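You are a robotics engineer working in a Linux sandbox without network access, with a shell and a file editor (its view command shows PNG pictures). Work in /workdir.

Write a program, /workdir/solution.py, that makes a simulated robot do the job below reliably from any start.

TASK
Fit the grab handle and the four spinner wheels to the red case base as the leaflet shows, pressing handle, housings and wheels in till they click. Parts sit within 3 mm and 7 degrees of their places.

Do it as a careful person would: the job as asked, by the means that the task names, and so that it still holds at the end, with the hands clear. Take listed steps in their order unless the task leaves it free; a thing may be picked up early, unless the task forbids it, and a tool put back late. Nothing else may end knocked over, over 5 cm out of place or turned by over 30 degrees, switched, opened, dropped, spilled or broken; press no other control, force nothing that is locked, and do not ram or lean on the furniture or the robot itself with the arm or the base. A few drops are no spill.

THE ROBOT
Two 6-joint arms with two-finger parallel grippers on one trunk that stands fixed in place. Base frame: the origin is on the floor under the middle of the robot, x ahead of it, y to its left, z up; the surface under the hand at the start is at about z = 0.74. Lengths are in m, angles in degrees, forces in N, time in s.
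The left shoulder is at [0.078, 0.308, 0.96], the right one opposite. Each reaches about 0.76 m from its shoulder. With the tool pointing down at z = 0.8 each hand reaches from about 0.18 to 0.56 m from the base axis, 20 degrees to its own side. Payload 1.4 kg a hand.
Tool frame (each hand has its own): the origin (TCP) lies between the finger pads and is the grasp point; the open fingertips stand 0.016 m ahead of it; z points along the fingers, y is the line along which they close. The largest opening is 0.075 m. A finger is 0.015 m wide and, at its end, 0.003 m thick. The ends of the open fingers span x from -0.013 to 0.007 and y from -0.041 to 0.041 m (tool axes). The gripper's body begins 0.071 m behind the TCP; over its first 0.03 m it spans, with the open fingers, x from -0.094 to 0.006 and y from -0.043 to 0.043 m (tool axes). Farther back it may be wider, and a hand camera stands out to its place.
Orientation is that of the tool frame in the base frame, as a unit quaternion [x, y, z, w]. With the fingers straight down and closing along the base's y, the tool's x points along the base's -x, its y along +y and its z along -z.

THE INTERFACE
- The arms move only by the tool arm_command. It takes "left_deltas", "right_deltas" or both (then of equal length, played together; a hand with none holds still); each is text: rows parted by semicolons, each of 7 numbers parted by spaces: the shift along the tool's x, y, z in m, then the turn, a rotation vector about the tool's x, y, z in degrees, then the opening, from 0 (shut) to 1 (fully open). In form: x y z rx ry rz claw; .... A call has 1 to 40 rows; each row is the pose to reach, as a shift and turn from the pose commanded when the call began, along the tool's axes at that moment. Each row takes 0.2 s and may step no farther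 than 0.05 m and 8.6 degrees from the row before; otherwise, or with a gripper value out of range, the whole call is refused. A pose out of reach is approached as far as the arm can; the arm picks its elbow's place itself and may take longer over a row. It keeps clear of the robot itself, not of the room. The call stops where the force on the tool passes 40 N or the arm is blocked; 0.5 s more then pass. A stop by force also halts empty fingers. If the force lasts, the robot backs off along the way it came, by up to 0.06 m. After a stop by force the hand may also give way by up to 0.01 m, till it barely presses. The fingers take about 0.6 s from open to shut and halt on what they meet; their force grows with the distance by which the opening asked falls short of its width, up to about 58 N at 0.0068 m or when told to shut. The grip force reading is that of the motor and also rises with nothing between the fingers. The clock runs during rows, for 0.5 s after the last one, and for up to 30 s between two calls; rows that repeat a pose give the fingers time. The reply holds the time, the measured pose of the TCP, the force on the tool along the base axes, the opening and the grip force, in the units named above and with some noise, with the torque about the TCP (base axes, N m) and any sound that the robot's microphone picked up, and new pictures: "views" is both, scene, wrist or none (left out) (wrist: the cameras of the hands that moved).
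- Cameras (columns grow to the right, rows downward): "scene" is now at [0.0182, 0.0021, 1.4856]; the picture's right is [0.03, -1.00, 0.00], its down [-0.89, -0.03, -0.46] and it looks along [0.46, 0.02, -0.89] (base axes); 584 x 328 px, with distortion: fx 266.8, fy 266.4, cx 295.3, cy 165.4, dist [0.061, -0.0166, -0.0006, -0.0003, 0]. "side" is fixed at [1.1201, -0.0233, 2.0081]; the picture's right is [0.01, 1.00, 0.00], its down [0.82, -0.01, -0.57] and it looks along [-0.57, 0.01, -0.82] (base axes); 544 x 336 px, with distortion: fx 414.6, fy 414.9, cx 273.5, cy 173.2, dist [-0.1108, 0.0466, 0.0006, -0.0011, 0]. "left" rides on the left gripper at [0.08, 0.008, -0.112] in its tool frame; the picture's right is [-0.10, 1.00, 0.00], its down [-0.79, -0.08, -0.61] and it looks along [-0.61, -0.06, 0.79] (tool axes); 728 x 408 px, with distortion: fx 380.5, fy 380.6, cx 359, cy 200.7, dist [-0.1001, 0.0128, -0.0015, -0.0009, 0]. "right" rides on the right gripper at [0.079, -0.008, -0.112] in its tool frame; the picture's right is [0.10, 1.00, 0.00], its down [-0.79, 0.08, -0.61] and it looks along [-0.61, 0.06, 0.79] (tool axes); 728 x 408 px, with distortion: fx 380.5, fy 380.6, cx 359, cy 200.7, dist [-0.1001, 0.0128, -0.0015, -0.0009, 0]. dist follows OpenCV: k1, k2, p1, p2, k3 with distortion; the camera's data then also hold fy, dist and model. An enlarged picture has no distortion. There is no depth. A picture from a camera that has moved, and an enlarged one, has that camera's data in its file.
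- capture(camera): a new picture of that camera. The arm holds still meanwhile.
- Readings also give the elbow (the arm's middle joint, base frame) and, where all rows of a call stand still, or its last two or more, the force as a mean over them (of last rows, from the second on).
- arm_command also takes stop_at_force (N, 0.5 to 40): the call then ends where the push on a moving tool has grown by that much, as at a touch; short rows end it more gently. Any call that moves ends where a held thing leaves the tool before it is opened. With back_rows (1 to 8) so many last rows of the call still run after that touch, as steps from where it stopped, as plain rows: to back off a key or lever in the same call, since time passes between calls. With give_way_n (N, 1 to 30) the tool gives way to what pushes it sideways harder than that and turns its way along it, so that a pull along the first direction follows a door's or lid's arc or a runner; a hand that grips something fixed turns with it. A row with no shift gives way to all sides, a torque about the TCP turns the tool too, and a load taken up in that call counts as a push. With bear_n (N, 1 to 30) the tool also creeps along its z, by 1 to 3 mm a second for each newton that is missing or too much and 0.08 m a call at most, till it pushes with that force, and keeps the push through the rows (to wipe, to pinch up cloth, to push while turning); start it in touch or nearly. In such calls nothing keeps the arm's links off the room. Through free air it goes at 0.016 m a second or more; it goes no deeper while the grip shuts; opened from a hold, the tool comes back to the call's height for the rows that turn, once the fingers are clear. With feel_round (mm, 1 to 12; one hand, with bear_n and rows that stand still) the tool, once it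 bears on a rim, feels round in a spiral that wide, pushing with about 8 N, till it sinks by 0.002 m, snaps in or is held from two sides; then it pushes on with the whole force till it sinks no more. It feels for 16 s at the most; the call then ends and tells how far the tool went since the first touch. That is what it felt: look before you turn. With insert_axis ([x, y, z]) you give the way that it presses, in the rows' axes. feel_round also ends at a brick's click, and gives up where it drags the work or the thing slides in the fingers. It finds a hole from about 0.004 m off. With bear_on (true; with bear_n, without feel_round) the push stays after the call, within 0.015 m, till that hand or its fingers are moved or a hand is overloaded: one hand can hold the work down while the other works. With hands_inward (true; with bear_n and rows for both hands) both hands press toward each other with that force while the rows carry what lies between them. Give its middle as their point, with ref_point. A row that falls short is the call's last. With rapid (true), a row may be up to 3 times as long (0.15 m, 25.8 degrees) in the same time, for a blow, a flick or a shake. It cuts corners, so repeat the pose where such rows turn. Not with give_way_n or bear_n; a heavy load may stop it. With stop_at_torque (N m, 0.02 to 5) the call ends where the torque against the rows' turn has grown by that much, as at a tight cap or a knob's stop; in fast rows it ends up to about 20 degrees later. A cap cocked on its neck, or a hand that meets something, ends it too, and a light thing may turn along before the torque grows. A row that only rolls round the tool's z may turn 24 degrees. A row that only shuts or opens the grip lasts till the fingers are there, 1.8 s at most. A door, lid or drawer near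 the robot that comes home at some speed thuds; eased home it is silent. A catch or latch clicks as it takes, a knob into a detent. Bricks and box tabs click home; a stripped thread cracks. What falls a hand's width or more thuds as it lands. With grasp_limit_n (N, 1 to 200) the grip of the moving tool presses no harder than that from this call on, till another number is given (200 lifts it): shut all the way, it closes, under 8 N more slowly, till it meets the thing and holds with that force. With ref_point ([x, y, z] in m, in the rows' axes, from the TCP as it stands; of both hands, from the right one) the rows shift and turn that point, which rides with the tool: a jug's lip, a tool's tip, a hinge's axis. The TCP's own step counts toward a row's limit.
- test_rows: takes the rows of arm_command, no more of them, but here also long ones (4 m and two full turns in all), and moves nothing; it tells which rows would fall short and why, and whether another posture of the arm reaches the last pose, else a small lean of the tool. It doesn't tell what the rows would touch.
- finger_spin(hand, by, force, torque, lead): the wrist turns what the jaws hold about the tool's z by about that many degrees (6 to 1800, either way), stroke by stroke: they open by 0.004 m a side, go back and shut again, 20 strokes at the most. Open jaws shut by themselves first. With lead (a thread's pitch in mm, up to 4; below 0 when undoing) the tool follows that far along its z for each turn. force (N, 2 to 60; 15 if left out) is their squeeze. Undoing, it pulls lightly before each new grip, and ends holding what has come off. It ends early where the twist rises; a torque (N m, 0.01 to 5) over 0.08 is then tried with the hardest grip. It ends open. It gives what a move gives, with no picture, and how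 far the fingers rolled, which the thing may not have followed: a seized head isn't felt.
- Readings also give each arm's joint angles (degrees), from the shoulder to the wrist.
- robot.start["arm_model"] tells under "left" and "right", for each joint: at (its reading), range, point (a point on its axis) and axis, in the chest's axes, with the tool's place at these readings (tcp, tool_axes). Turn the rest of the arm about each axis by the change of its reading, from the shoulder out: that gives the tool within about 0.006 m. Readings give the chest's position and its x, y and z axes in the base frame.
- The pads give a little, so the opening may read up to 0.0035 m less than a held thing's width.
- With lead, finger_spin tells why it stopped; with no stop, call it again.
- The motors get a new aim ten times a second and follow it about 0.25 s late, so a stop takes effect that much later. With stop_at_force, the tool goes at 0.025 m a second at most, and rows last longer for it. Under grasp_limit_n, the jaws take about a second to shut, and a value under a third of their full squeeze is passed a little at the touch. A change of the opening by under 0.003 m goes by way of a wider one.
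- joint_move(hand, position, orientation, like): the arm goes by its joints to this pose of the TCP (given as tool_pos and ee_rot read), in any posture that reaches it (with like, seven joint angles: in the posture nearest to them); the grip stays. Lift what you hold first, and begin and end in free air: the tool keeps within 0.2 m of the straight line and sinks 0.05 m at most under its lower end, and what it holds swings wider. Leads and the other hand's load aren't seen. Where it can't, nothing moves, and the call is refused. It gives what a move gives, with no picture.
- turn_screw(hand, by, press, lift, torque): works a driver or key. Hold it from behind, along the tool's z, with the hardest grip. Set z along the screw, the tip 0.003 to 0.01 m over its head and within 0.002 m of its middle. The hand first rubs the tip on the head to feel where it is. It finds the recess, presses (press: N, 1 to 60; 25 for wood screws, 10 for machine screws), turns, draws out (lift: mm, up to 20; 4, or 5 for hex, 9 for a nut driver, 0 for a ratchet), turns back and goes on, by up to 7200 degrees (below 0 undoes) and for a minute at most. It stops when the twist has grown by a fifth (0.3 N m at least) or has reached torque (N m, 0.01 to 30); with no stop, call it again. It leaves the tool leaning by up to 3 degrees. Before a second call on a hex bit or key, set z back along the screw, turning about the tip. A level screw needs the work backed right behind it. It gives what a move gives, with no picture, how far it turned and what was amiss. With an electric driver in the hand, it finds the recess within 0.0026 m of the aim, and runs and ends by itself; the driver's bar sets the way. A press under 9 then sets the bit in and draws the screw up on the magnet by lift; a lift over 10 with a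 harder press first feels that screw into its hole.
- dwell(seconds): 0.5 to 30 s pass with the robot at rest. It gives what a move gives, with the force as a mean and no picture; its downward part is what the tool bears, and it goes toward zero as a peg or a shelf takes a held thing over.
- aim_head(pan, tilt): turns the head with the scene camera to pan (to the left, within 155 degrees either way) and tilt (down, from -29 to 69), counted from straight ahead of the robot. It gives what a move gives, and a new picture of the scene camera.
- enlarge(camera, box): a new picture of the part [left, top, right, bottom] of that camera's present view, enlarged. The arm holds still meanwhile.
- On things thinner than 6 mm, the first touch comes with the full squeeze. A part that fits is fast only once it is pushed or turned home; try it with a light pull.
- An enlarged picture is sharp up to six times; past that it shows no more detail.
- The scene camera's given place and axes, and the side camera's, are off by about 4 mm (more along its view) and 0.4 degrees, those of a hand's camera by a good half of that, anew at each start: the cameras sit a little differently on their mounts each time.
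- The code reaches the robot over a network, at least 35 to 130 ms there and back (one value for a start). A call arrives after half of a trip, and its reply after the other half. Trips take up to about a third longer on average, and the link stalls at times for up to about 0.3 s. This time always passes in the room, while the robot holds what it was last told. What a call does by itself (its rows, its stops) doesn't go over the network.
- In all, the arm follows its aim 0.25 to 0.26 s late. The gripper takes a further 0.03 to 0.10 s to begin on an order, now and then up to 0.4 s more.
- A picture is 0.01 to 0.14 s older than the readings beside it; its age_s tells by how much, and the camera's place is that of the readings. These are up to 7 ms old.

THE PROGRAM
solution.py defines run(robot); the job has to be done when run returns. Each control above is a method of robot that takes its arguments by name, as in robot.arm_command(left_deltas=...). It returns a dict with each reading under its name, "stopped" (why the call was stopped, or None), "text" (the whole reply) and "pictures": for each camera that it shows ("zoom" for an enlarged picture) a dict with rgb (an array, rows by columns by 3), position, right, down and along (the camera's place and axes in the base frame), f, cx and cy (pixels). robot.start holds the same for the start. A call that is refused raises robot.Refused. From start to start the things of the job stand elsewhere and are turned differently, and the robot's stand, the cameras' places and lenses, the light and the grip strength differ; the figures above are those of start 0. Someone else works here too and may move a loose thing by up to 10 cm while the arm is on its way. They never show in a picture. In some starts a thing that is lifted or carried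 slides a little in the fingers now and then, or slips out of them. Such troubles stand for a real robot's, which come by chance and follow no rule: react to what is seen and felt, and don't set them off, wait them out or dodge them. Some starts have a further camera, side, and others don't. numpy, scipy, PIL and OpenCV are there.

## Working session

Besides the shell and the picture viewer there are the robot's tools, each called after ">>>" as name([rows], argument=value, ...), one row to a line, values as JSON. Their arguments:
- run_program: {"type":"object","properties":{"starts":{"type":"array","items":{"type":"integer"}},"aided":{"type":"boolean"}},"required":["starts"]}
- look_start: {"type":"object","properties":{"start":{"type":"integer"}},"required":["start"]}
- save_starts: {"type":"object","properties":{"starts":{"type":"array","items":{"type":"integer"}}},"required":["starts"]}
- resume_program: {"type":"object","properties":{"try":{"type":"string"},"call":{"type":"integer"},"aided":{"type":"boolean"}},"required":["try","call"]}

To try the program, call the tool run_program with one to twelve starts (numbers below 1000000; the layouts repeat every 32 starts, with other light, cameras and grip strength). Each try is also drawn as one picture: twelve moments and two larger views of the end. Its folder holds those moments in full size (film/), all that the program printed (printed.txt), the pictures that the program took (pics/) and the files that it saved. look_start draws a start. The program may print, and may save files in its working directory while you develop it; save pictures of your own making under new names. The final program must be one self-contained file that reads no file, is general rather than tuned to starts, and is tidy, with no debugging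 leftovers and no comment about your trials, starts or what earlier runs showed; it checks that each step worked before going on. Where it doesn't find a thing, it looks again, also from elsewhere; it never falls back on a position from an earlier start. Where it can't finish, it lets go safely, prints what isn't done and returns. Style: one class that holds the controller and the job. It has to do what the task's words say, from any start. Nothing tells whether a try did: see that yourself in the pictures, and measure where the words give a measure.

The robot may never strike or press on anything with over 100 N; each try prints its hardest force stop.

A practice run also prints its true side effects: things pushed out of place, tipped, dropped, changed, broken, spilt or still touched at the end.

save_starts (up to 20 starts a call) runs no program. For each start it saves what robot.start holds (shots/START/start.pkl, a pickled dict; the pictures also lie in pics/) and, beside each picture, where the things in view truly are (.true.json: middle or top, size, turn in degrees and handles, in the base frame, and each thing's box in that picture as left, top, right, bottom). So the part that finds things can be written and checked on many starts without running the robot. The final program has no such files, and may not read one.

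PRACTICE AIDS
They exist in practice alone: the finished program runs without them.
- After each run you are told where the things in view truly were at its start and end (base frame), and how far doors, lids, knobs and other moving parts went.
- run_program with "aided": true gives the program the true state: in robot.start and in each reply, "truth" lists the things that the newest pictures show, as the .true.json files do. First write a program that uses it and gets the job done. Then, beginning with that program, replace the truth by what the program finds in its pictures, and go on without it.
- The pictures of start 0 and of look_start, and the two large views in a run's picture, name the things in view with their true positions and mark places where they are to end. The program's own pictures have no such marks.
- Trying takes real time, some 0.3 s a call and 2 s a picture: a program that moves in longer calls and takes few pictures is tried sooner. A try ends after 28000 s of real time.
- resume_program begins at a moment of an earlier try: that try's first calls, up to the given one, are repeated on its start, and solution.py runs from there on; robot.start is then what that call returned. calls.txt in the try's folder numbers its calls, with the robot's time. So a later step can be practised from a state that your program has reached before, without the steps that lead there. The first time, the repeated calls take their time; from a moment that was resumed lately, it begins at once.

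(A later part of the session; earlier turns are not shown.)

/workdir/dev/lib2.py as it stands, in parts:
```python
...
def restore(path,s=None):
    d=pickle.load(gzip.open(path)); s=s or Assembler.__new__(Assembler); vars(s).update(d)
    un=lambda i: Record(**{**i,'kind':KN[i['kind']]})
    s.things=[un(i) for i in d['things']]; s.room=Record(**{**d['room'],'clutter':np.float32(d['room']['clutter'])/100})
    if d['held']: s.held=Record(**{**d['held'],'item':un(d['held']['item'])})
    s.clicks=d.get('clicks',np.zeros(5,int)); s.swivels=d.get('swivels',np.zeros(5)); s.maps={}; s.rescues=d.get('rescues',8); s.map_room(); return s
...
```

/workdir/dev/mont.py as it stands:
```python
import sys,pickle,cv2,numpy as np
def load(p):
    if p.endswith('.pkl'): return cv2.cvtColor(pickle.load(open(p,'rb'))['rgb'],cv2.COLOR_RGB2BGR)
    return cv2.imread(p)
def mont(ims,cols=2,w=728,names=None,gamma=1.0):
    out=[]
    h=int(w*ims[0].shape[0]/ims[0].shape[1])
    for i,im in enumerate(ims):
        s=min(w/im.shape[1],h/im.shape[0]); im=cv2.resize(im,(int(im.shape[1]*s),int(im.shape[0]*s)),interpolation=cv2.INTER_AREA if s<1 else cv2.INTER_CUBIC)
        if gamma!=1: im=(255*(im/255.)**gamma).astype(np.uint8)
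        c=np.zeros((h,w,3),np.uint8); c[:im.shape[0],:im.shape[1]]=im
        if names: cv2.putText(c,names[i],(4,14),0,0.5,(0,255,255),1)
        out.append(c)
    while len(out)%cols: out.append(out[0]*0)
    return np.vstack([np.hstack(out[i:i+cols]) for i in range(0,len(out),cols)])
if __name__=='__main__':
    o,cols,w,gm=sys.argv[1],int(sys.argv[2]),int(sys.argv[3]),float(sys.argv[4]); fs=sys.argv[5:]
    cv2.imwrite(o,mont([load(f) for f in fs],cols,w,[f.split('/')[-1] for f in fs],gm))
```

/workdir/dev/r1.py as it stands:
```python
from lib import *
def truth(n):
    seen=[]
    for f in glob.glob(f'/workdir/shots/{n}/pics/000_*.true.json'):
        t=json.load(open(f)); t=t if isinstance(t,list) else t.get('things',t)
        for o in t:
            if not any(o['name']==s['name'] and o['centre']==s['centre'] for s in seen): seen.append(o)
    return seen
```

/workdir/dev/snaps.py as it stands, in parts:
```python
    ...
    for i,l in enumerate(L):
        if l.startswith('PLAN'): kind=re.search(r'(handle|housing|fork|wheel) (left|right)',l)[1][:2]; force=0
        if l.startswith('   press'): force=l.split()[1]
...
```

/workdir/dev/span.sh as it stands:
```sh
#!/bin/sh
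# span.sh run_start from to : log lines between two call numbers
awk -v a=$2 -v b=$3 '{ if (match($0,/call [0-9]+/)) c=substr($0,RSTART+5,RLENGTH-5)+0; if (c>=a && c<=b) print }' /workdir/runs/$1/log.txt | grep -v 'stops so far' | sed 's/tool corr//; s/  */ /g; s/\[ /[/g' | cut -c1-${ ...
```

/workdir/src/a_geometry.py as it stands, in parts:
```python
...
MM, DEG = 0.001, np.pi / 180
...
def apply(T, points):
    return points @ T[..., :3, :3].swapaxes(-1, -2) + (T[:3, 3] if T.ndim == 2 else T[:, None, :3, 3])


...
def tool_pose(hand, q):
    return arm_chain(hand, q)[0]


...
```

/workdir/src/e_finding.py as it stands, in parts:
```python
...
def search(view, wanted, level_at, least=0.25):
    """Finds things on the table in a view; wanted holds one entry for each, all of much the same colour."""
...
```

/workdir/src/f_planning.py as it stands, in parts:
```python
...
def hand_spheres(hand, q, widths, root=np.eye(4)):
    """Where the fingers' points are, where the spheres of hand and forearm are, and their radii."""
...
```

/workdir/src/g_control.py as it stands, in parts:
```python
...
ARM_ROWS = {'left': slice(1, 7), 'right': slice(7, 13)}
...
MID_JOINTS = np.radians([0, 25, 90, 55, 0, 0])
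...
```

```bash
cd /workdir; cat src/b_shapes.py | sed -n 1,128p
```

```text
# ---------------------------------------------------------------- shapes

DARK, STEEL, RED, ORANGE, CREAM, GREEN, ANY = range(7)
ALONG_X = np.array([[0, 0, 1.0], [1, 0, 0], [0, 1, 0]])
CORNERS = np.array([[1, 1], [-1, 1], [-1, -1], [1, -1]])


def oblong(z, width, depth, radius=0.0, x=0.0, y=0.0, steps=4):
    angle = np.arange(4)[:, None] * np.pi / 2 + (np.linspace(0, np.pi / 2, steps + 1) if radius else np.zeros(1))
    corner = CORNERS * [width / 2 - radius, depth / 2 - radius] + [x, y]
    flat = (corner[:, None] + radius * np.dstack([np.cos(angle), np.sin(angle)])).reshape(-1, 2)
    return np.c_[flat, np.full(len(flat), z)]


def circle(z, diameter, x=0.0, y=0.0, steps=32):
    angle = np.arange(steps) * 2 * np.pi / steps
    return np.c_[x + diameter / 2 * np.cos(angle), y + diameter / 2 * np.sin(angle), np.full(steps, z)]


def loft(rings, colours, rooted=False, axes=np.eye(3)):
    """The skin over a row of rings; a rooted one grows out of another skin.

    An edge is a row of: start, end, the normals and colours to its left and right, whether it is a root.
    """
    P = np.array(rings) @ axes.T * MM
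    Q = np.roll(P, -1, axis=1)
    k, n = P.shape[:2]
    side = unit(np.cross(Q[1:] - P[:-1], P[1:] - Q[:-1]))
    caps = unit(np.cross(P, Q).sum(axis=1))
    normal = np.concatenate([np.tile(caps[0] * (1 if rooted else -1), (1, n, 1)), side, np.tile(caps[-1], (1, n, 1))])
    colour = np.broadcast_to(np.array(colours)[..., None], (k + 1, n))
    faces = [np.stack([P[:-1], Q[:-1], Q[1:]], axis=2), np.stack([P[:-1], Q[1:], P[1:]], axis=2),
             np.stack([np.tile(P[-1, 0], (n - 2, 1)), P[-1, 1:-1], P[-1, 2:]], axis=1)]
    if not rooted:
        faces.append(np.stack([np.tile(P[0, 0], (n - 2, 1)), P[0, 2:], P[0, 1:-1]], axis=1))
    root = np.zeros((k, n, 1))
    root[0] = rooted
    around = np.dstack([P, Q, normal[1:], normal[:-1], colour[1:], colour[:-1], root])
    upward = np.dstack([P[:-1], P[1:], np.roll(side, 1, axis=1), side, colour[1:-1], colour[1:-1], root[1:]])
    return Record(faces=np.vstack([f.reshape(-1, 3, 3) for f in faces]), hulls=[P.reshape(-1, 3)],
                  edges=np.vstack([around.reshape(-1, 15), upward.reshape(-1, 15)]))


def solid(*shapes):
    return Record(faces=np.vstack([s.faces for s in shapes]), edges=np.vstack([s.edges for s in shapes]),
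                  hulls=[hull for s in shapes for hull in s.hulls])


def moved(shape, T):
    e, R = shape.edges, T[:3, :3]
    edges = np.c_[apply(T, e[:, :3]), apply(T, e[:, 3:6]), e[:, 6:9] @ R.T, e[:, 9:12] @ R.T, e[:, 12:]]
    return Record(faces=apply(T, shape.faces), edges=edges, hulls=[apply(T, hull) for hull in shape.hulls])


def surface(shape, spacing=1.2 * MM):
    """Points strewn over a shape's faces."""
    F, chance = shape.faces, np.random.default_rng(0)
    area = norm(np.cross(F[:, 1] - F[:, 0], F[:, 2] - F[:, 0]), axis=1) / 2
    face = chance.choice(len(F), int(area.sum() / spacing ** 2), p=area / area.sum())
    return np.einsum('ij,ijk->ik', chance.dirichlet(np.ones(3), len(face)), F[face])


def base_shape():
    def socket(x, y, width, depth, wall, radius):
        rim = [oblong(z, width + 2 * wall, depth + 2 * wall, radius, x, y) for z in (44, 53)]
        well = [oblong(z, width + flare, depth + flare, 0.3, x, y) for z, flare in ((53, 3), (51.5, 0), (44.05, 0))]
        return loft(rim + well, RED, True)
    body = [oblong(z, 300 - 2 * inset, 190 - 2 * inset, 22 - inset, steps=6) for z, inset in ((5.7, 0), (38, 0), (44, 5))]
    return solid(loft([oblong(z, 302, 192, 23, steps=6) for z in (0, 5.7)], DARK), loft(body, RED, True),
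                 *[socket(x, y, 36.6, 36.6, 6.1, 5.3) for x, y in CORNERS * (112, 57)],
                 *[socket(x, 0, 14.6, 18.6, 4.1, 3.4) for x in (-45, 45)],
                 *[loft([oblong(z, 156, 7, 0, 0, y) for z in (44, 44.6)], RED, True) for y in (-65.5, -44.5, 44.5, 65.5)])


def handle_shape():
    bar = [oblong(z, 116 - 2 * inset, 22 - 2 * inset, 8 - inset) for z, inset in ((15.7, 2.5), (18, 0), (24.7, 0), (27.7, 2.7))]
    return solid(loft(bar, DARK), *[loft([oblong(z, 13.8, 17.8, 1, x, steps=2) for z in (-9, 0)], DARK) for x in (-45, 45)],
                 *[loft([oblong(z, 17.8, 22, 2.7, x, steps=2) for z in (0, 17)], DARK) for x in (-45, 45)])


def housing_shape():
    dome = [circle(z, d) for z, d in ((7.8, 42.1), (18.9, 28.6), (18.9, 13.6), (17.4, 10.7), (7.85, 10.7))]
    return solid(loft([oblong(z, 35.8, 35.8, 2) for z in (-9, 0)], DARK), loft([oblong(z, 54, 54, 9) for z in (0, 7.8)], DARK),
                 loft(dome, DARK, True),
                 *[loft([circle(z, 4.6, x, y, 12) for z in (7.8, 8.5)], ANY, True) for x, y in CORNERS * 20.1])


def fork_shape():
    profile = np.array([(-13.4, 5), (13.1, 5), (23.9, 22.7), (23.9, 28.6), (0.75, 28.6), (-13.4, 10)])
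    prongs = [[oblong(28.6, 13, 6.3, 0, 0, y), oblong(36.1, 13, 6.3, 0, 0, y), oblong(39.6, 9.5, 2.05, 0, 0, y + lean)]
              for y, lean in ((5.65, -0.3), (20.15, 0.3))]
    return solid(loft([circle(z, d, steps=20) for z, d in ((-18.5, 7.4), (-17.2, 10), (0, 10))], STEEL),
                 loft([circle(z, 29.2) for z in (0, 5)], STEEL),
                 loft([np.c_[profile, np.full(6, x)] for x in (-6.5, 6.5)], STEEL, axes=ALONG_X),
                 *[loft(rings, STEEL, True) for rings in prongs])


def wheel_shape():
    disc = [circle(x, d) for x, d in ((7.2, 34.8), (7.2, 46.7), (8.5, 50), (18, 50), (19.3, 46.7), (19.3, 34.6),
                                      (19.3, 30.2), (17.3, 29.2))]
    colours = [ORANGE] + [DARK] * 5 + [ORANGE] * 3
    return solid(loft(disc, colours, axes=ALONG_X), loft(disc, colours, axes=rz(np.pi) @ ALONG_X),
                 loft([circle(x, 7, steps=12) for x in (-7.2, 7.2)], ANY, axes=ALONG_X))


def fork_stand_shape():
    peg = ((6, 21.5), (24.5, 21.5), (24.5, 10.6), (6.05, 10.6))
    return solid(loft([oblong(z, 124, 124, 2, steps=2) for z in (0, 6)], [ANY, ANY, CREAM]),
                 *[loft([circle(z, d, x, y, 16) for z, d in peg], ANY, True) for x, y in CORNERS * 34])


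def wheel_stand_shape():
    return solid(loft([oblong(z, 144, 152, 2, steps=2) for z in (0, 6)], [ANY, ANY, CREAM]),
                 *[loft([oblong(z, 132, 4, 0, 0, y) for z in (6, 10)], ANY, True) for y in (-61, -27, 27, 61)])


def leaflet_shape():
    return loft([oblong(z, 2, 420, 0, z * np.tan(30 * DEG)) for z in (0, 257)], ANY)


FINGER = ((-66, -62, 12, 25), (-51, -48, 12.2, 17.8), (-13.5, -26.6, 8.5, 6.5), (6.6, -12.9, 6.9, 4.3), (16, -3.7, 6.6, 2.9))


def finger_shape(opening, pad=0.0):
    """Both fingers in the tool's axes; a section of FINGER is z, the back's and the front's x, the thickness."""
    return solid(*[loft([oblong(z + pad * (z > 10), front - back + 2 * pad, thick + 2 * pad, 0, (front + back) / 2,
                                side * (opening / MM + thick) / 2) for z, back, front, thick in FINGER], DARK, True)
                   for side in (1, -1)])
```

```bash
cd /workdir; dev/span.sh 023_start0 415 475 230
```

```text
SURVEY s103 call 416 clock 508 real 623 cpu 97 (+1.7) missing [] ba0.54 le0.78 st0.65 st0.65 wh0.46 wh0.43 wh0.43 wh0.47 fo0.45
PLAN skew 0 wheel fork left (0.581 0.021 0.756) up 106 risk 23.6 tilt 23 cpu 4.9
 look w104 call 418 left [-27 56 57 42 2 -60]
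 part 0.56 n159 [-1.2 1.7 -0.1 0.7 0.9 4.4]
 grip w10.0 open 24.0 tilt 20 [8.4 -2.2 -17. ]
 look w105 call 420 left [-29 62 53 42 6 -59]
 part 0.55 n132 [0.4 -0.4 0.3 -0. 0.1 0.3]
 trim 2.3 in 0
 trim 2.7 in 2
 opening 0.0 -> 8.8 call 424
 look w106 call 427 left [-28 66 41 53 5 -59]
 held 0.60 n47 [1. -4.1 -1.5 0.9 -1. 0.2]
STATION (0.574 0.384 0.755) table relay onward 20.8 tilt 20 call 427
 look w107 call 429 left [8 46 81 36 15 -87]
 held 0.44 n47 [-0.3 0.1 0.3 0.1 0.2 0.2] | 0.47 n49 [0.6 -0.1 -1.1 -1.4 -0.2 0.3] | 0.48 n53 [-0.3 0.1 0.5 0.1 0.5 0.6]
 trim 0.5 in 0
 opening 17.0 -> 16.5 call 433
SURVEY s108 call 442 clock 545 real 672 cpu 105 (+1.7) missing [] ba0.54 le0.78 st0.65 st0.66 wh0.47 wh0.44 wh0.43 wh0.47 fo0.34
PLAN skew 0 wheel fork left (0.572 0.384 0.755) up 104 risk 14.0 tilt 60 cpu 5.6
 look w109 call 444 left [11 33 138 -50 -20 87]
 part 0.57 n184 [-0.9 1.4 2.1 -2.4 -1.1 0.6]
 grip w10.0 open 24.0 tilt 60 [6. -10.4 -12. ]
 look w110 call 446 left [14 43 135 -57 -25 88]
 part 0.55 n274 [0.1 -1. 1.3 -0. -0.1 -0.1]
 trim 1.8 in 0
 trim 0.4 in 1
 opening 0.0 -> 8.8 call 449
 look w111 call 452 left [12 37 131 -47 -23 87]
 held 0.09 n300 [-0.4 -0.2 1.2 -0.4 -1.6 -0.1] | 0.26 n214 [0.1 -0.4 -0.1 0.2 0.3 0.5] | 0.23 n304 [0. 0.4 -0.3 -1.4 -0.1 0.1]
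STATION (0.484 0.413 0.756) table relay onward 50.0 tilt 60 call 452
 trim 4.3 in 1 [7.9 1.7 9.7 0.5 -1.9 0.8] lag [-0.3 1.2 0.4 3. -0.5 -1. ] [-0.2, 1.1, 3.6]
SETBACK call 455 RuntimeError: can't get down to the table
SURVEY s112 call 465 clock 580 real 724 cpu 116 (+2.0) missing [] ba0.54 le0.78 st0.65 st0.66 wh0.47 wh0.43 wh0.43 wh0.48
 look w113 call 466 left [10 13 111 54 1 10]
 held 0.08 n302 [-1.1 0.8 1. -1.3 -0.6 -1. ] | 0.25 n212 [0.1 -0.2 -0. 0.1 0. 0.4] | 0.15 n274 [0.2 -0.4 0. -0.3 -0.1 0.7]
STATION (0.553 0.391 0.756) table relay onward 50.0 tilt 60 call 466
 trim 4.0 in 1 [7.2 1.3 9.4 0.4 -2.2 -0.2] lag [0.2 1.1 0.1 2.6 0.5 -0.5] [-2.4, 0.0, 3.1]
SETBACK call 469 RuntimeError: can't get down to the table
```

```bash
cd /workdir; dev/span.sh 023_start11 200 260 230;  dev/span.sh 023_start11 383 395 230; dev/span.sh 023_start11 466 479 230
```

```text
 HEARD snap call 201
 off [-1.3 0.1 -1.5 -0. 0.2 -0. ]
 off [-1.3 0.1 -1.5 -0. 0.2 -0. ]
 opening 61.0 -> 61.2 call 203
 look w046 call 205 left [19 12 135 43 -28 -71]
 base 0.65 n633 [0.2 -0.2 0.8 0.1 -0.1 0.2]
 part 0.75 n341 [-0. 0. 0. 0.2 0.2 -0. ]
CHECKED swivel housing done swivel 0.0 [1 1 1 0 1]
SURVEY s047 call 215 clock 311 real 391 cpu 103 (+2.4) missing [] ba0.51 le0.73 st0.69 st0.58 wh0.45 wh0.44 wh0.41 wh0.40 fo0.51 fo0.47 fo0.42 fo0.35 ho0.59
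PLAN skew 77 swivel housing left (0.207 0.088 0.749) up 0 risk 9.9 tilt 15 shift [28.5 -106.3 0. ]
 look w048 call 217 left [-54 20 110 57 -13 35]
 part 0.69 n319 [2.4 4.7 -0.5 0.3 0.4 -0.4]
 opening 0.0 -> 0.1 call 218
 trim 1.0 in 0
SURVEY s049 call 233 clock 343 real 420 cpu 110 (+2.1) missing [] ba0.50 le0.73 st0.69 st0.57 wh0.46 wh0.43 wh0.39 wh0.40 fo0.50 fo0.46 fo0.39 fo0.36 ho0.56
PLAN skew 0 swivel housing right (0.230 -0.007 0.749) up 1 risk 11.5 tilt 16 cpu 0.3
 look w050 call 235 right [60 40 87 58 5 27]
 part 0.69 n311 [0.3 10. 0.1 -0.3 -0.1 0.1]
 grip w54.0 open 68.0 tilt 15 [0. 9.7 12.7]
 look w051 call 237 right [60 43 93 47 4 28]
 part 0.66 n395 [0.6 2.7 0.2 -0. -0.2 0.2]
 trim 5.1 in 0 [1.4 2.1 7.1 -0.3 -0.2 -0.2] lag [0.3 1.4 1.5 -2.1 0.5 0.1] [2.6, 2.2, 8.6]
SETBACK call 238 RuntimeError: can't get at the swivel housing
 opening 75.9 -> 75.2 call 240
SURVEY s052 call 250 clock 364 real 438 cpu 113 (+2.1) missing [] ba0.50 le0.73 st0.69 st0.57 wh0.46 wh0.45 wh0.40 wh0.41 fo0.51 fo0.46 fo0.47 fo0.35 ho0.60
PLAN skew 0 swivel housing right (0.230 -0.007 0.749) up 1 risk 15.5 tilt 16 cpu 2.6
 look w053 call 252 right [60 39 89 56 4 27]
 part 0.71 n311 [0.2 10.6 -0.3 -0.1 0.3 0.3]
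 grip w54.0 open 68.0 tilt 15 [-0. 9.7 12.7]
 look w054 call 254 right [60 43 94 47 4 28]
 part 0.66 n399 [0.5 2.1 0.7 -0. -0.2 0. ]
 trim 5.2 in 0 [2.4 1.8 7.2 -0.4 -0. -0.2] lag [0.5 1.5 1.5 -2.3 0.4 0.4] [0.5, 0.6, 6.8]
SETBACK call 255 RuntimeError: can't get at the swivel housing
 opening 75.7 -> 75.2 call 257
SURVEY s080 call 389 clock 560 real 686 cpu 166 (+1.7) missing [] ba0.50 le0.73 st0.69 st0.57 wh0.46 wh0.44 wh0.41 wh0.39 fo0.52 fo0.43 fo0.36
PLAN skew 0 wheel fork left (0.214 0.246 0.755) up 70 risk 11.4 tilt 10 cpu 8.8
 look w081 call 391 left [-33 4 137 46 4 19]
 part 0.57 n132 [1.6 0.9 -3.6 0.7 0.3 -1.3]
 grip w29.2 open 35.2 tilt 9 [0. -7.8 7. ]
 TEXT call 392 left hand out of reach, approached as far as the arm can: row 3 (row 3: the arm would meet the robot's body; short by 0.012 m and 1.0 degrees)
 look w082 call 393 left [-32 7 140 40 3 20]
 part 0.56 n143 [-0.1 0.2 0.3 -0.2 -0.2 -0.3]
 trim 21.2 in 0 [-0.6 -1.5 31.7 0.5 0.2 -0.2] lag [0.9 7.5 2.6 -10.1 -0.8 1.2] [-0.1, -0.6, 1.5]
SETBACK call 394 RuntimeError: can't get at the wheel fork
SURVEY s097 call 473 clock 678 real 868 cpu 207 (+1.9) missing [] ba0.50 le0.73 st0.69 st0.58 wh0.46 wh0.44 wh0.40 wh0.39 fo0.50 fo0.37
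PLAN skew 0 wheel fork left (0.214 0.246 0.755) up 70 risk 17.8 tilt 10 cpu 15.2
 look w098 call 475 left [-34 8 133 47 3 18]
 part 0.60 n163 [1.1 0.5 -3.8 0.4 0.4 -1.2]
 grip w13.0 open 27.0 tilt 9 [0. -1.7 24. ]
 look w099 call 477 left [-34 16 139 32 2 19]
 part 0.59 n181 [0.1 -0.1 0.7 0.4 -0.1 0.1]
 trim 5.8 in 0 [-0.8 -0.4 8.7 0. 0.3 -0. ] lag [0.3 2.4 1. -3.2 -0.4 0.4] [-2.6, -1.1, 11.8]
SETBACK call 478 RuntimeError: can't get at the wheel fork
```

```bash
cd /workdir; python3 dev/mont.py /tmp/m.png 3 520 1 runs/023_start0/w109.jpg runs/023_start0/w110.jpg runs/023_start0/w111.jpg runs/023_start0/w113.jpg runs/023_start11/w051.jpg runs/023_start11/w099.jpg; OMP_NUM_THREADS=1 python3 dev/a3.py 023_start11 238 255 478
```

```text
238 238 q [58.97 45.86 97.89 49.41  6.34 25.19] offsets [-1.5   1.2   2.59  5.95  2.31 -2.95] tcp [0.213, -0.017, 0.77] lag [ 0.27  1.36  1.52 -2.06  0.48  0.08]
  w 0.07 finger h 13.2 finger c [(10, [7.0, 42.0, 7.0]), (10, [7.0, 41.0, 12.0])] body [(3, [74.0, 6.0, -106.0], np.float64(0.0)), (7, [-91.0, -39.0, -58.0], np.float64(0.0)), (10, [11.0, 65.0, -58.0], np.float64(0.0))] table [(61, [-91.0, -65.0, -58.0])]
255 255 q [58.74 46.02 97.62 49.71  6.42 24.89] offsets [-1.5   1.2   2.59  5.95  2.31 -2.95] tcp [0.214, -0.017, 0.77] lag [ 0.48  1.45  1.48 -2.3   0.39  0.38]
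  w 0.07 finger h 13.3 finger c [(10, [7.0, 41.0, 16.0]), (12, [7.0, 39.0, 7.0])] body [(5, [74.0, 6.0, -106.0], np.float64(0.0)), (7, [-91.0, -39.0, -58.0], np.float64(0.0)), (10, [11.0, 65.0, -58.0], np.float64(0.0))] table [(61, [-91.0, -65.0, -58.0])]
478 478 q [-33.42  19.19 140.14  30.     2.52  21.77] offsets [ 0.19  0.62 -0.1   1.78  0.25  2.84] tcp [0.223, 0.229, 0.772] lag [ 0.28  2.39  0.96 -3.2  -0.43  0.39]
  w 0.039 finger h 15.4 finger c [(0, [-22.0, 28.0, -7.0]), (0, [-27.0, 25.0, -14.0])] body [(8, [89.0, -6.0, -106.0], np.float64(0.0)), (10, [11.0, -49.0, -58.0], np.float64(0.0)), (15, [74.0, -6.0, -106.0], np.float64(0.0))] table [(74, [-91.0, 50.0, -58.0])]
  w 0.025 finger h 15.4 finger c [(2, [-27.0, 22.0, -14.0]), (5, [-22.0, 21.0, -7.0])] body [(8, [89.0, -6.0, -106.0], np.float64(0.0)), (14, [11.0, -42.0, -58.0], np.float64(0.0)), (15, [74.0, -6.0, -106.0], np.float64(0.0))] table [(74, [-91.0, 43.0, -58.0])]
```

View /tmp/m.png

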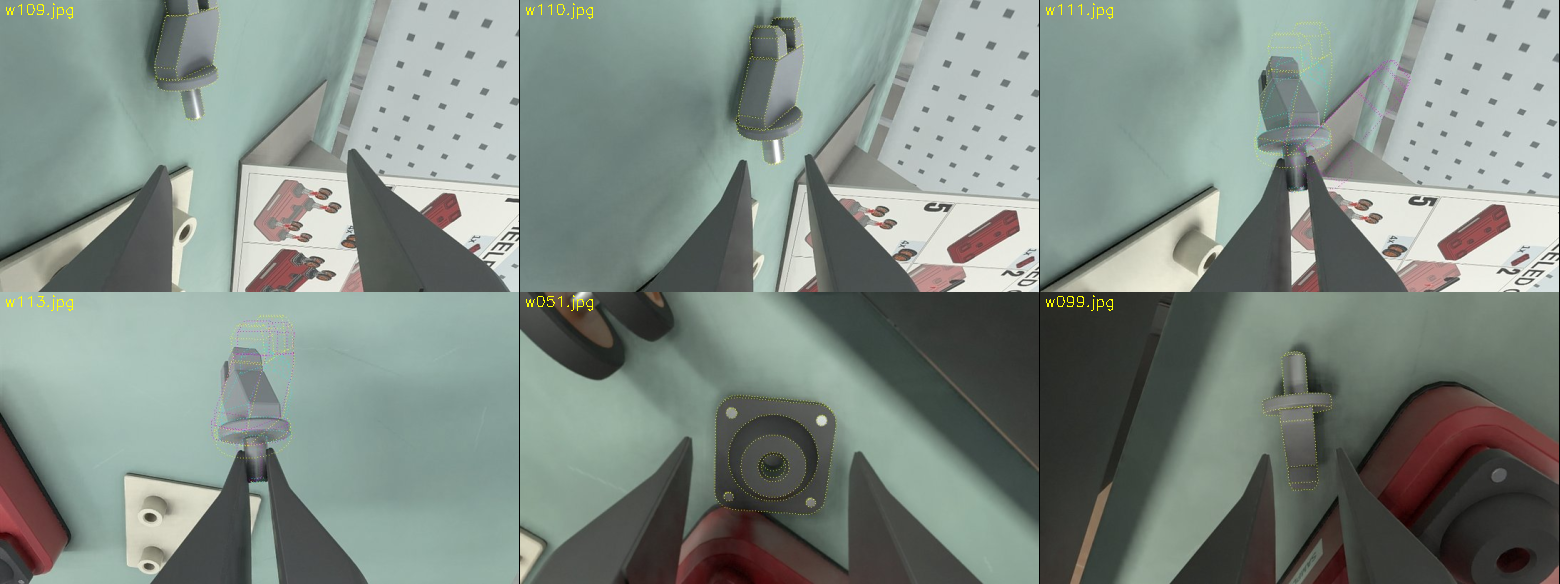

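```bash
cd /workdir; cat > dev/a5.py <<'EOF'
from lib2 import *
def boxd(P,x0=0.15,z1=0.88):
    d=np.stack([P[...,0]-x0,np.abs(P[...,1])-0.425,P[...,2]-z1],-1)
    return norm(np.maximum(d,0),axis=-1)+np.minimum(d.max(-1),0)
for run,call,w in [('019_start11',89,.075),('019_start11',91,.064),('019_start11',127,.075),('019_start11',74,.075),('019_start11',385,.07),('023_start11',40,.064),('023_start11',238,.068),('023_start11',255,.068),('023_start11',392,.035),('023_start11',394,.035),('023_start11',478,.027),('023_start11',703,.024),('023_start11',748,.024)]:
    p=[f for f in sorted(glob.glob('/workdir/runs/%s/state*.pk'%run)) if int(f[-7:-3])<=call][-1]; s=restore(p)
    row=[l.split() for l in open('/workdir/runs/%s/trace.txt'%run) if int(l.split()[0])<=call][-1]; h='left' if row[1]=='l' else 'right'; a=np.radians(np.array(row[2:],float)).reshape(4,6)
    off,gain=s.state[ARM_ROWS[h]][:2]; out=[]
    for name,q,root in (('aim',a[1],np.eye(4)),('nom',a[2],np.eye(4)),('true',a[3]+off+gain*(a[3]-MID_JOINTS),s.root(h))):
        T=root@tool_pose(h,q); f,sp,r=hand_spheres(h,q[None],np.array([w]),root); P=np.vstack([f[0],sp[0]]); d=boxd(P)-np.r_[np.zeros(len(f[0])),r]; i=d.argmin()
        out.append('%s %3.0f %s z%.3f'%(name,d[i]*1e3,(apply(inv(T),P[i])*1e3).round().astype(int).tolist(),P[i,2]))
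    print(run,call,h[0],' | '.join(out),((a[1]-a[2])/DEG).round(1))
EOF
OMP_NUM_THREADS=1 python3 dev/a5.py
```

```text
019_start11 89 r aim  -7 [11, -68, -58] z0.843 | nom  10 [11, -56, -42] z0.882 | true  26 [11, -68, -58] z0.894 [  0.6   5.2   6.  -10.2   0.5   0.3]
019_start11 91 r aim  -8 [11, -62, -58] z0.819 | nom   7 [11, -62, -58] z0.885 | true  25 [11, -62, -58] z0.883 [  1.5   8.2   5.  -12.2   0.5   1.2]
019_start11 127 r aim  -5 [11, -67, -58] z0.843 | nom  11 [12, -58, -49] z0.885 | true  25 [11, -68, -58] z0.890 [ 0.6  5.   5.3 -9.   0.6  0.4]
019_start11 74 r aim -11 [74, -22, -106] z0.869 | nom   3 [74, -22, -106] z0.883 | true  15 [74, 6, -106] z0.894 [ 0.3  1.7  1.  -1.   0.5 -0.2]
019_start11 385 l aim   3 [89, -6, -106] z0.883 | nom   9 [11, -65, -58] z0.833 | true  12 [11, -65, -58] z0.834 [ 0.1  3.   1.2 -1.9  0.7  0.8]
023_start11 40 r aim  -8 [11, -62, -58] z0.817 | nom  11 [12, -52, -49] z0.884 | true  25 [11, -62, -58] z0.888 [  1.5   8.8   5.6 -13.7  -0.1   1.2]
023_start11 238 r aim -16 [89, 6, -106] z0.864 | nom  -4 [89, 6, -106] z0.876 | true  19 [89, 6, -106] z0.895 [ 0.3  1.4  1.5 -2.1  0.5  0.1]
023_start11 255 r aim -16 [89, 6, -106] z0.864 | nom  -3 [89, 6, -106] z0.877 | true  20 [104, 6, -106] z0.900 [ 0.5  1.4  1.5 -2.3  0.4  0.4]
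023_start11 392 l aim  20 [11, -47, -58] z0.841 | nom  23 [11, -48, -58] z0.874 | true  26 [11, -47, -58] z0.876 [ 0.6  6.3  3.4 -9.5 -0.9  1.3]
023_start11 394 l aim   1 [104, -6, -106] z0.876 | nom  20 [11, -47, -58] z0.851 | true  23 [11, -47, -58] z0.853 [  0.9   7.5   2.6 -10.1  -0.8   1.2]
023_start11 478 l aim   9 [104, -6, -106] z0.877 | nom  14 [104, -6, -106] z0.889 | true  24 [104, -6, -106] z0.893 [ 0.3  2.4  1.  -3.2 -0.4  0.4]
023_start11 703 l aim  -9 [104, 22, -106] z0.871 | nom   9 [104, 22, -106] z0.889 | true  12 [104, 22, -106] z0.892 [-23.2  13.    5.1  -1.1  -1.3   1.7]
023_start11 748 l aim  -7 [104, 22, -106] z0.873 | nom  53 [7, 18, 16] z0.813 | true  53 [7, 18, 16] z0.815 [-11.8   2.2  14.2 -25.8   8.9   3.1]
```

```bash
cd /workdir; dev/span.sh 023_start6 795 813 200; echo; dev/span.sh 023_start6 210 224 200; echo; dev/span.sh 023_start4 30 46 200; echo; dev/span.sh 023_start4 366 396 200; dev/span.sh 023_start4 478 485 200
```

```text
 look w174 call 801 right [46 55 62 16 18 -39]
 held 0.59 n456 [-0. -0. -0. 0.4 0.1 0.1]
 base 0.58 n480 [-0.7 1.4 0.5 0.1 -0.1 0.1]
 trim 2.0 in 0
 trim 2.2 in 3
 look w175 call 805 right [46 55 62 16 17 -38]
 held 0.59 n455 [0. -0. 0. -0. -0. 0.1]
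 base 0.58 n486 [0.1 0.3 0.3 -0. -0. -0.1]
 trim 1.9 in 0
 trim 1.0 in 1
 look w176 call 807 right [46 55 62 16 18 -38]
 held 0.59 n455 [0. 0. 0. 0.3 -0. -0. ]
 base 0.57 n487 [-0.3 0.3 -0. -0. -0. 0. ]
 trim 0.9 in 0
 off [-0.4 0.4 13.4 1.1 0.9 -0.2]
 off [-0.5 -0.5 10.9 1. 0.7 -0.1]
 off [-1. -1.4 1.9 0.1 0.3 0.3]
 press 5
 off [-0.1 -2.7 -0.7 -0.4 -0. 0.1]
 press 10
 STOPPED stopped in row 7 (right hand): the arm was blocked (hand on something outside); the commanded pose is now the measured one call 812
SETBACK call 812 RuntimeError: the right arm stopped: stopped in row 7 (right hand): the arm was blocked (hand on something outside); the commanded pose is now the measured one
AUDIT lost ['wheel fork'] gained [] [0. 0. 0. 0. 0.]

SURVEY s039 call 217 clock 366 real 431 cpu 118 (+2.7) missing ['wheel fork'] ba0.52 le0.77 st0.62 st0.59 ho0.62 ho0.60 ho0.57 wh0.48 wh0.46 wh0.42 wh0.44 fo0.40 fo0.38 fo0.36
PLAN skew 0 swivel housing left (0.380 0.344 0.749) up 1 risk 4.3 tilt 1 cpu 0.3
 look w040 call 219 left [6 27 105 50 -1 10]
 part 0.66 n320 [0.9 -1.1 -0.9 -0.3 0.6 -0.5]
 grip w54.0 open 68.0 tilt 1 [0. 0. 12.]
 look w041 call 221 left [6 34 108 41 -1 10]
 part 0.67 n382 [0.3 -0.5 -0. 0.1 0.3 -0. ]
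 trim 1.2 in 0
 trim 4.2 in 1 [-5.9 -0.2 -2. 0.2 1.2 -0.2] lag [-0.1 -0.9 0.2 0.2 0.1 0.3] [-0.2, 0.5, -0.9]
SETBACK call 223 RuntimeError: can't get at the swivel housing

SURVEY s008 call 33 clock 52 real 71 cpu 17 (+1.4) missing [] ba0.53 le0.77 st0.61 st0.64 ho0.64 ho0.61 ho0.60 ho0.61 wh0.51 ha0.48 wh0.43 wh0.46 wh0.41 fo0.40 fo0.39 fo0.33 fo0.39
PLAN RESCUE skew 0 twin wheel right (0.603 -0.043 0.765) up 3 risk 9.5 tilt 32 cpu 12.2
 look w009 call 35 right [26 63 47 41 14 -54]
 part 0.61 n508 [-3.5 0.9 0.7 -0.3 1.2 0.1]
 grip w50.0 open 60.0 tilt 33 [-10.2 -1.3 5. ]
 look w010 call 37 right [26 65 50 34 15 -53]
 part 0.58 n578 [2.4 -0.3 -2.6 0.3 -0.3 -0.3]
 trim 2.3 in 0
 trim 1.0 in 2
 opening 0.0 -> 48.8 call 41
 look w011 call 44 right [26 68 40 41 15 -52]
 held 0.55 n657 [-0.4 -0.6 0.1 -0.1 0.1 -0.5]
STATION (0.366 -0.419 0.765) table relay onward 0.0 tilt 30 call 44
 STOPPED stopped in row 9 (right hand): the held thing left the tool; the commanded pose is now the measured one call 45
SETBACK call 45 RuntimeError: the right arm stopped: stopped in row 9 (right hand): the held thing left the tool; the commanded pose is now the measured one

SURVEY s091 call 370 clock 425 real 508 cpu 82 (+1.9) missing [] ba0.52 le0.73 st0.64 st0.64 wh0.51 wh0.42 wh0.44 fo0.30 fo0.35 wh0.47
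PLAN skew 0 wheel fork left (0.602 0.373 0.755) up 50 risk 7.1 tilt 53 cpu 1.6
 look w092 call 372 left [-10 38 109 -12 34 47]
 part 0.43 n218 [-1.8 -6.1 -8.7 -6.3 -2.8 0.2]
 grip w24.6 open 30.6 tilt 57 [0. 11.6 46.5]
 look w093 call 374 left [-14 59 82 9 52 35]
 part 0.46 n227 [1.8 0. -1.4 -1.1 -1. -0.1]
 trim 5.1 in 0 [0.3 -4.2 6.4 0.2 -0.2 -0.5] lag [0.8 1.7 -1. -0.7 -0.7 0.3] [-7.3, -0.1, 3.8]
SETBACK call 375 RuntimeError: can't get at the wheel fork
 opening 38.5 -> 38.2 call 377
SURVEY s094 call 387 clock 446 real 533 cpu 87 (+2.4) missing [] ba0.52 le0.72 st0.67 st0.64 wh0.49 wh0.43 wh0.44 fo0.28 fo0.34 wh0.46
PLAN skew 0 wheel fork left (0.604 0.374 0.755) up 50 risk 11.1 tilt 52 cpu 2.4
 look w095 call 389 left [-11 39 106 -8 35 46]
 part 0.45 n207 [-3.9 -6.3 -9.6 -7.1 -2.6 -0.3]
 grip w24.6 open 30.6 tilt 59 [3.1 11.4 46.2]
 look w096 call 391 left [-12 52 103 -21 42 49]
 part 0.49 n231 [2.1 -0.4 0.2 0.2 0.1 -0.2]
 trim 1.5 in 0
 trim 1.5 in 2
 opening 0.0 -> 18.4 call 395
SETBACK call 395 RuntimeError: missed the wheel fork
SURVEY s115 call 480 clock 552 real 694 cpu 107 (+1.6) missing [] ba0.52 le0.73 st0.67 st0.64 wh0.49 wh0.43 wh0.44 fo0.27 wh0.46
PLAN skew 0 wheel fork left (0.625 0.125 0.755) up 52 risk 12.3 tilt 38 cpu 5.0
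 look w116 call 482 left [-13 54 68 23 -17 22]
 part 0.11 n192 [1.7 4.5 0.7 -5.2 4.1 -0.8]
 part 0.15 n183 [5. 7.6 5.9 -7.7 7.2 -2.6]
 look w117 call 484 left [-23 34 90 27 12 -19]
 ANEW wheel fork []
SETBACK call 484 RuntimeError: the wheel fork isn't where it was
```

```bash
cd /workdir; python3 dev/mont.py /tmp/m.png 3 520 1 runs/023_start6/w176.jpg runs/023_start4/w093.jpg runs/023_start4/w096.jpg runs/023_start4/w116.jpg runs/023_start4/w117.jpg runs/023_start4/w011.jpg; ls runs/023_start6/s1[6-8]*.jpg; dev/span.sh 023_start6 783 800 200
```

```text
runs/023_start6/s164.jpg
runs/023_start6/s177.jpg
runs/023_start6/s180.jpg
runs/023_start6/s189.jpg
 look w171 call 786 right [47 54 59 21 18 -38]
 held 0.59 n456 [0. -0. 0. 0.2 -0. 0.1]
 base 0.52 n558 [0.3 -0.2 -0.1 0. 0.1 0. ]
 trim 2.5 in 0
 trim 2.6 in 3
 look w172 call 790 right [47 54 59 20 18 -38]
 held 0.58 n456 [-0. 0. -0. -0.1 -0. -0.1]
 base 0.53 n561 [0.3 -0. -0.2 -0. 0. 0. ]
 trim 2.6 in 0
 trim 1.9 in 3
 look w173 call 794 right [47 54 60 20 17 -38]
 held 0.58 n456 [0. -0. 0. 0.2 0. 0.1]
 base 0.51 n568 [0.1 -0.5 0.2 -0. -0. 0. ]
 off [0.6 0.4 30.6 0.7 -0.1 -0.5]
 off [-0.8 1.8 31.4 1.1 0.3 -0.6]
 off [0.7 -1.8 9.3 0. -0.2 0.2]
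 trim 1.2 in 3
```

View /tmp/m.png

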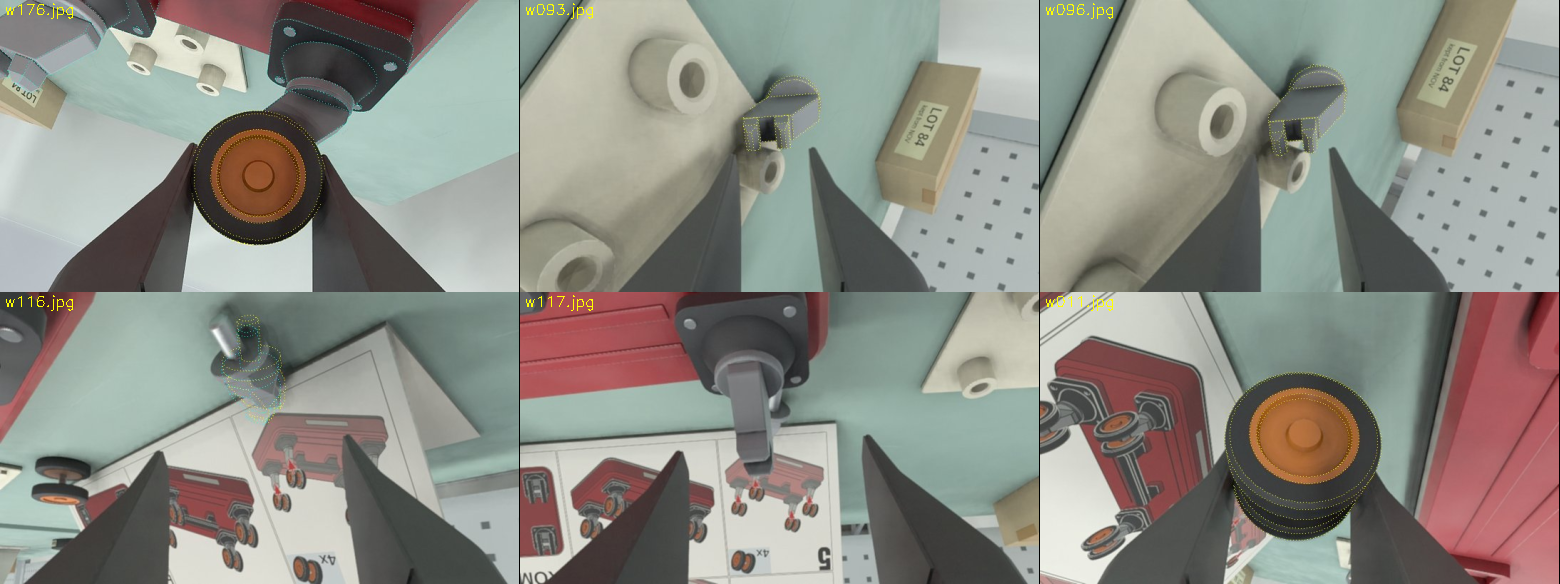

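```bash
cd /workdir; cat dev/brief.py; cat > dev/stats.py <<'EOF'
"""dev: outcomes by grip type over runs"""
import sys,subprocess,re,collections
C=collections.defaultdict(collections.Counter)
for run in sys.argv[1:]:
    txt=subprocess.run(['python3','/workdir/dev/brief.py',run],capture_output=True,text=True).stdout
    for line in txt.split('\n'):
        for seg in line.split(' | ')[1:]:
            m=re.match(r'R?(\w\w)[lr]( sk-?\d+)?.*? w(\d+)(.*)',seg)
            if not m: continue
            rest=m[4]; sk=m[2] or ''; sk=' inplace' if '99' in sk else ' skew' if sk else ''
            d=re.match(r' >(tab|hou|)(\d+)',rest); dest=(d[1] or 'seat') if d else '-'
            t=re.search(r'!!\d+ (.{0,34})',rest); out=re.sub(r'(left|right) ','',t[1]) if t else 'fine'
            if 'pop' in rest: out+='+pop'
            C[m[1]+sk+' w'+m[3]][dest+':'+out]+=1
for k in sorted(C): print(k,sum(C[k].values()),dict(C[k].most_common()))
EOF
python3 dev/stats.py 014 019 023
```

```text
"""dev: brief.py run [starts] - one line for each move of a logged run"""
import sys,glob,re
for d in sorted(glob.glob('/workdir/runs/%s_start*'%sys.argv[1]),key=lambda d:int(d.split('start')[1])):
    if sys.argv[2:] and d.split('start')[1] not in sys.argv[2:]: continue
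    out=[]
    for l in open(d+'/log.txt'):
        m=re.match(r'PLAN( RESCUE)? skew (\S+) \w+ (\w+) (\w)\w+ \((\S+) (\S+) \S+\) up (\d+) risk (\S+) tilt (\d+)',l)
        if m: out.append('| %s%s%s %s%s r%.0f'%('R' if m[1] else '',m[3][:2],m[4],'sk%s '%m[2] if m[2]!='0' else '','(%.2f,%.2f)'%(float(m[5]),float(m[6])) if float(m[8])>8 else '',float(m[8])))
        m=re.match(r'   grip w(\d+)',l)
        if m: out.append('w'+m[1])
        m=re.match(r'STATION .*\) (\w+) (\w+) onward (\S+) tilt (\d+)',l)
        if m: out.append(('>tab' if m[1]=='table' else '>hou' if m[2]=='relay' else '>')+m[4])
        if l.startswith('CHECKED') and 'not done' not in l: out.append('ok')
        m=re.match(r'SETBACK call (\d+) \S+ (.*)',l)
        if m: out.append('!!%s %s'%(m[1],m[2][:70]))
        if l.startswith('AUDIT') or 'HEARD' in l and l.split()[1]!='snap': out.append('{%s}'%' '.join(l.split()))
        if l.startswith('END'): out.append(l.strip())
    print(d.split('/')[-1],' '.join(out).replace('  ',' '),'\n')
fo inplace w13 9 {'-:fine': 9}
fo inplace w24 3 {'-:fine+pop': 2, '-:fine': 1}
fo skew w29 2 {"-:can't get at the wheel fork": 1, "-:the wheel fork isn't where it was ": 1}
fo w10 38 {'tab:fine': 31, "-:can't get at the wheel fork": 4, 'tab:fine+pop': 1, "tab:can't get down to the table >tab60": 1, "-:the wheel fork isn't where it was": 1}
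fo w13 101 {'seat:fine': 60, 'hou:fine': 31, 'tab:fine': 6, "seat:the wheel fork didn't go in >45 ok": 2, "-:can't get at the wheel fork": 2}
fo w24 36 {'seat:fine': 13, 'hou:fine': 11, '-:the arm stopped: stopped in ': 3, "-:can't get at the wheel fork": 2, '-:fine+pop': 1, 'tab:fine': 1, "hou:the wheel fork didn't go in >hou78": 1, 'seat:no wheel fork is in sight and with': 1, "tab:can't get down to the table >tab15": 1, 'tab:the arm stopped: stopped in r': 1, '-:missed the wheel fork': 1}
fo w29 14 {'tab:fine': 10, "-:can't get at the wheel fork": 3, 'seat:fine': 1}
ha skew w22 2 {'seat:fine': 2}
ha w22 21 {'seat:fine': 21}
ho skew w54 6 {"-:can't get at the swivel housing": 6}
ho w54 114 {'seat:fine': 90, "-:can't get at the swivel housing": 16, 'tab:fine': 4, "seat:the base isn't where it was >45 ok": 1, "-:the swivel housing isn't where it ": 1, "-:can't get at the swivel housing EN": 1, "seat:the swivel housing didn't click >t": 1}
wh inplace w38 2 {'-:fine': 2}
wh w12 2 {'seat:the arm stopped: stopped in +pop': 1, 'tab:fine': 1}
wh w38 60 {'seat:fine': 54, 'tab:fine': 3, "seat:the base isn't where it was >4 ok": 1, "seat:can't make out the twin wheel in t": 1, "-:can't get at the twin wheel": 1}
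wh w50 24 {'seat:fine': 17, 'seat:fine+pop': 2, 'tab:fine': 2, "seat:the base isn't where it was": 1, 'tab:the arm stopped: stopped in ': 1, 'seat:the arm stopped: stopped in ': 1}
```

```bash
cd /workdir; cat > dev/a6.py <<'EOF'
import glob,re,sys
for d in sorted(glob.glob('/workdir/runs/019_*')+glob.glob('/workdir/runs/023_*')):
    txt=open(d+'/log.txt').read()
    for seg in txt.split('PLAN')[1:]:
        if sys.argv[1] not in seg.split('\n')[0] or 'seat final' not in seg: continue
        w=re.search(r'grip w(\d+)',seg)[1]; t=re.findall(r'onward \S+ tilt (\d+)',seg)[-1]
        tail=seg[seg.index('seat final'):]; k=[m.end() for m in re.finditer(r'trim .*\n',tail)]; tail=tail[k[-1]:] if k else ''
        out=[]
        for l in tail.split('\n'):
            l=l.strip()
            if l.startswith('off'): v=l[5:-1].split(); out.append('%s'%v[2] if len(out)<2 else '%s(%s,%s)'%(v[2],v[0],v[1]))
            elif l.startswith('press'): out.append('P'+l[6:])
            elif l.startswith('HEARD'): out.append(l.split()[1].upper())
            elif l.startswith('opening'): out.append('open')
            elif l.startswith(('look','SETBACK')): break
        if w==sys.argv[2]: print(d[-8:].strip('_'),'w'+w,'t'+t,' '.join(out))
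EOF
python3 dev/a6.py twin 50; python3 dev/a6.py twin 38 | head -14
```

```text
start10 w50 t47 10.3 SNAP -1.3(-0.3,-0.3) -1.3(-0.3,-0.3) open
start13 w50 t29 11.6 SNAP -1.3(0.1,0.7) -1.3(0.1,0.7) open
start14 w50 t33 11.2 5.4 P5 SNAP -1.8(-0.2,0.2) -1.8(-0.2,0.2) open
9_start8 w50 t30 11.8 -0.2 P5 SNAP -1.6(-0.2,-0.9) -1.6(-0.2,-0.9) open
9_start8 w50 t47 13.3 1.9 P5 SNAP -1.5(1.1,-1.4) -1.5(1.1,-1.4) POP open
9_start9 w50 t46 12.1 SNAP -0.5(-0.7,0.4) -0.5(-0.7,0.4) open
start13 w50 t47 12.5 9.9 SNAP -0.3(0.4,-0.4) -0.3(0.4,-0.4) open
3_start4 w50 t30 12.2 5.2 SNAP -1.(0.5,0.7) -1.(0.5,0.7) open
3_start6 w50 t30 11.2 4.6 -1.(-0.1,-0.3) P5 SNAP -3.1(0.6,-0.8) -3.1(0.6,-0.8) open
3_start6 w50 t45 open
3_start6 w50 t46 14.2 10. SNAP -0.6(-0.1,0.) -0.6(-0.1,0.) POP open
3_start7 w50 t1 12.2 4.6 SNAP -1.5(-0.1,-0.2) -1.5(-0.1,-0.2) open
3_start7 w50 t46 13.9 5.3 -0.2(-0.1,-0.1) P5 SNAP -1.5(0.4,0.) -1.5(0.4,0.) open
3_start9 w50 t46 11.2 8.2 1.(0.6,1.3) P5 SNAP -1.1(-0.,0.3) -1.1(-0.,0.3) open
3_start9 w50 t30 11.8 8.3 -1.2(0.4,-0.4) P5 SNAP -2.8(0.7,-1.6) -2.8(0.7,-1.6) open
start10 w38 t32 15.3 SNAP -0.5(-0.1,-0.6) -0.5(-0.1,-0.6) open
start10 w38 t44 10.9 -0.4 P5 SNAP -2.(-0.2,-0.2) -2.(-0.2,-0.2) open
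start10 w38 t13 11.6 -1.4 P5 SNAP -2.(-0.3,0.4) -2.(-0.3,0.4) open
start12 w38 t27 
start12 w38 t15 13.8 SNAP -0.5(-0.7,-0.3) -0.5(-0.7,-0.3) open
start12 w38 t14 11.2 SNAP -1.1(0.7,0.5) -1.1(0.7,0.5) open
start12 w38 t58 11.6 -0.8 P5 SNAP -3.(-0.1,0.4) -3.(-0.1,0.4) open
start13 w38 t14 12.7 -1.1 P5 SNAP -2.(-1.2,-0.1) -2.(-1.2,-0.1) open
start13 w38 t43 
start13 w38 t15 13.6 SNAP -1.1(0.2,1.2) -1.1(0.2,1.2) open
start14 w38 t29 11.3 SNAP -0.2(-0.1,0.5) -0.2(-0.1,0.5) open
start14 w38 t1 13.1 -1. P5 SNAP -0.9(1.6,-1.) -0.9(1.6,-1.) open
start14 w38 t12 14.2 SNAP -0.5(-0.4,0.1) -0.5(-0.4,0.1) open
9_start3 w38 t13 12.1 -0.4 P5 SNAP -0.9(-1.1,-0.) -0.9(-1.1,-0.) open
```

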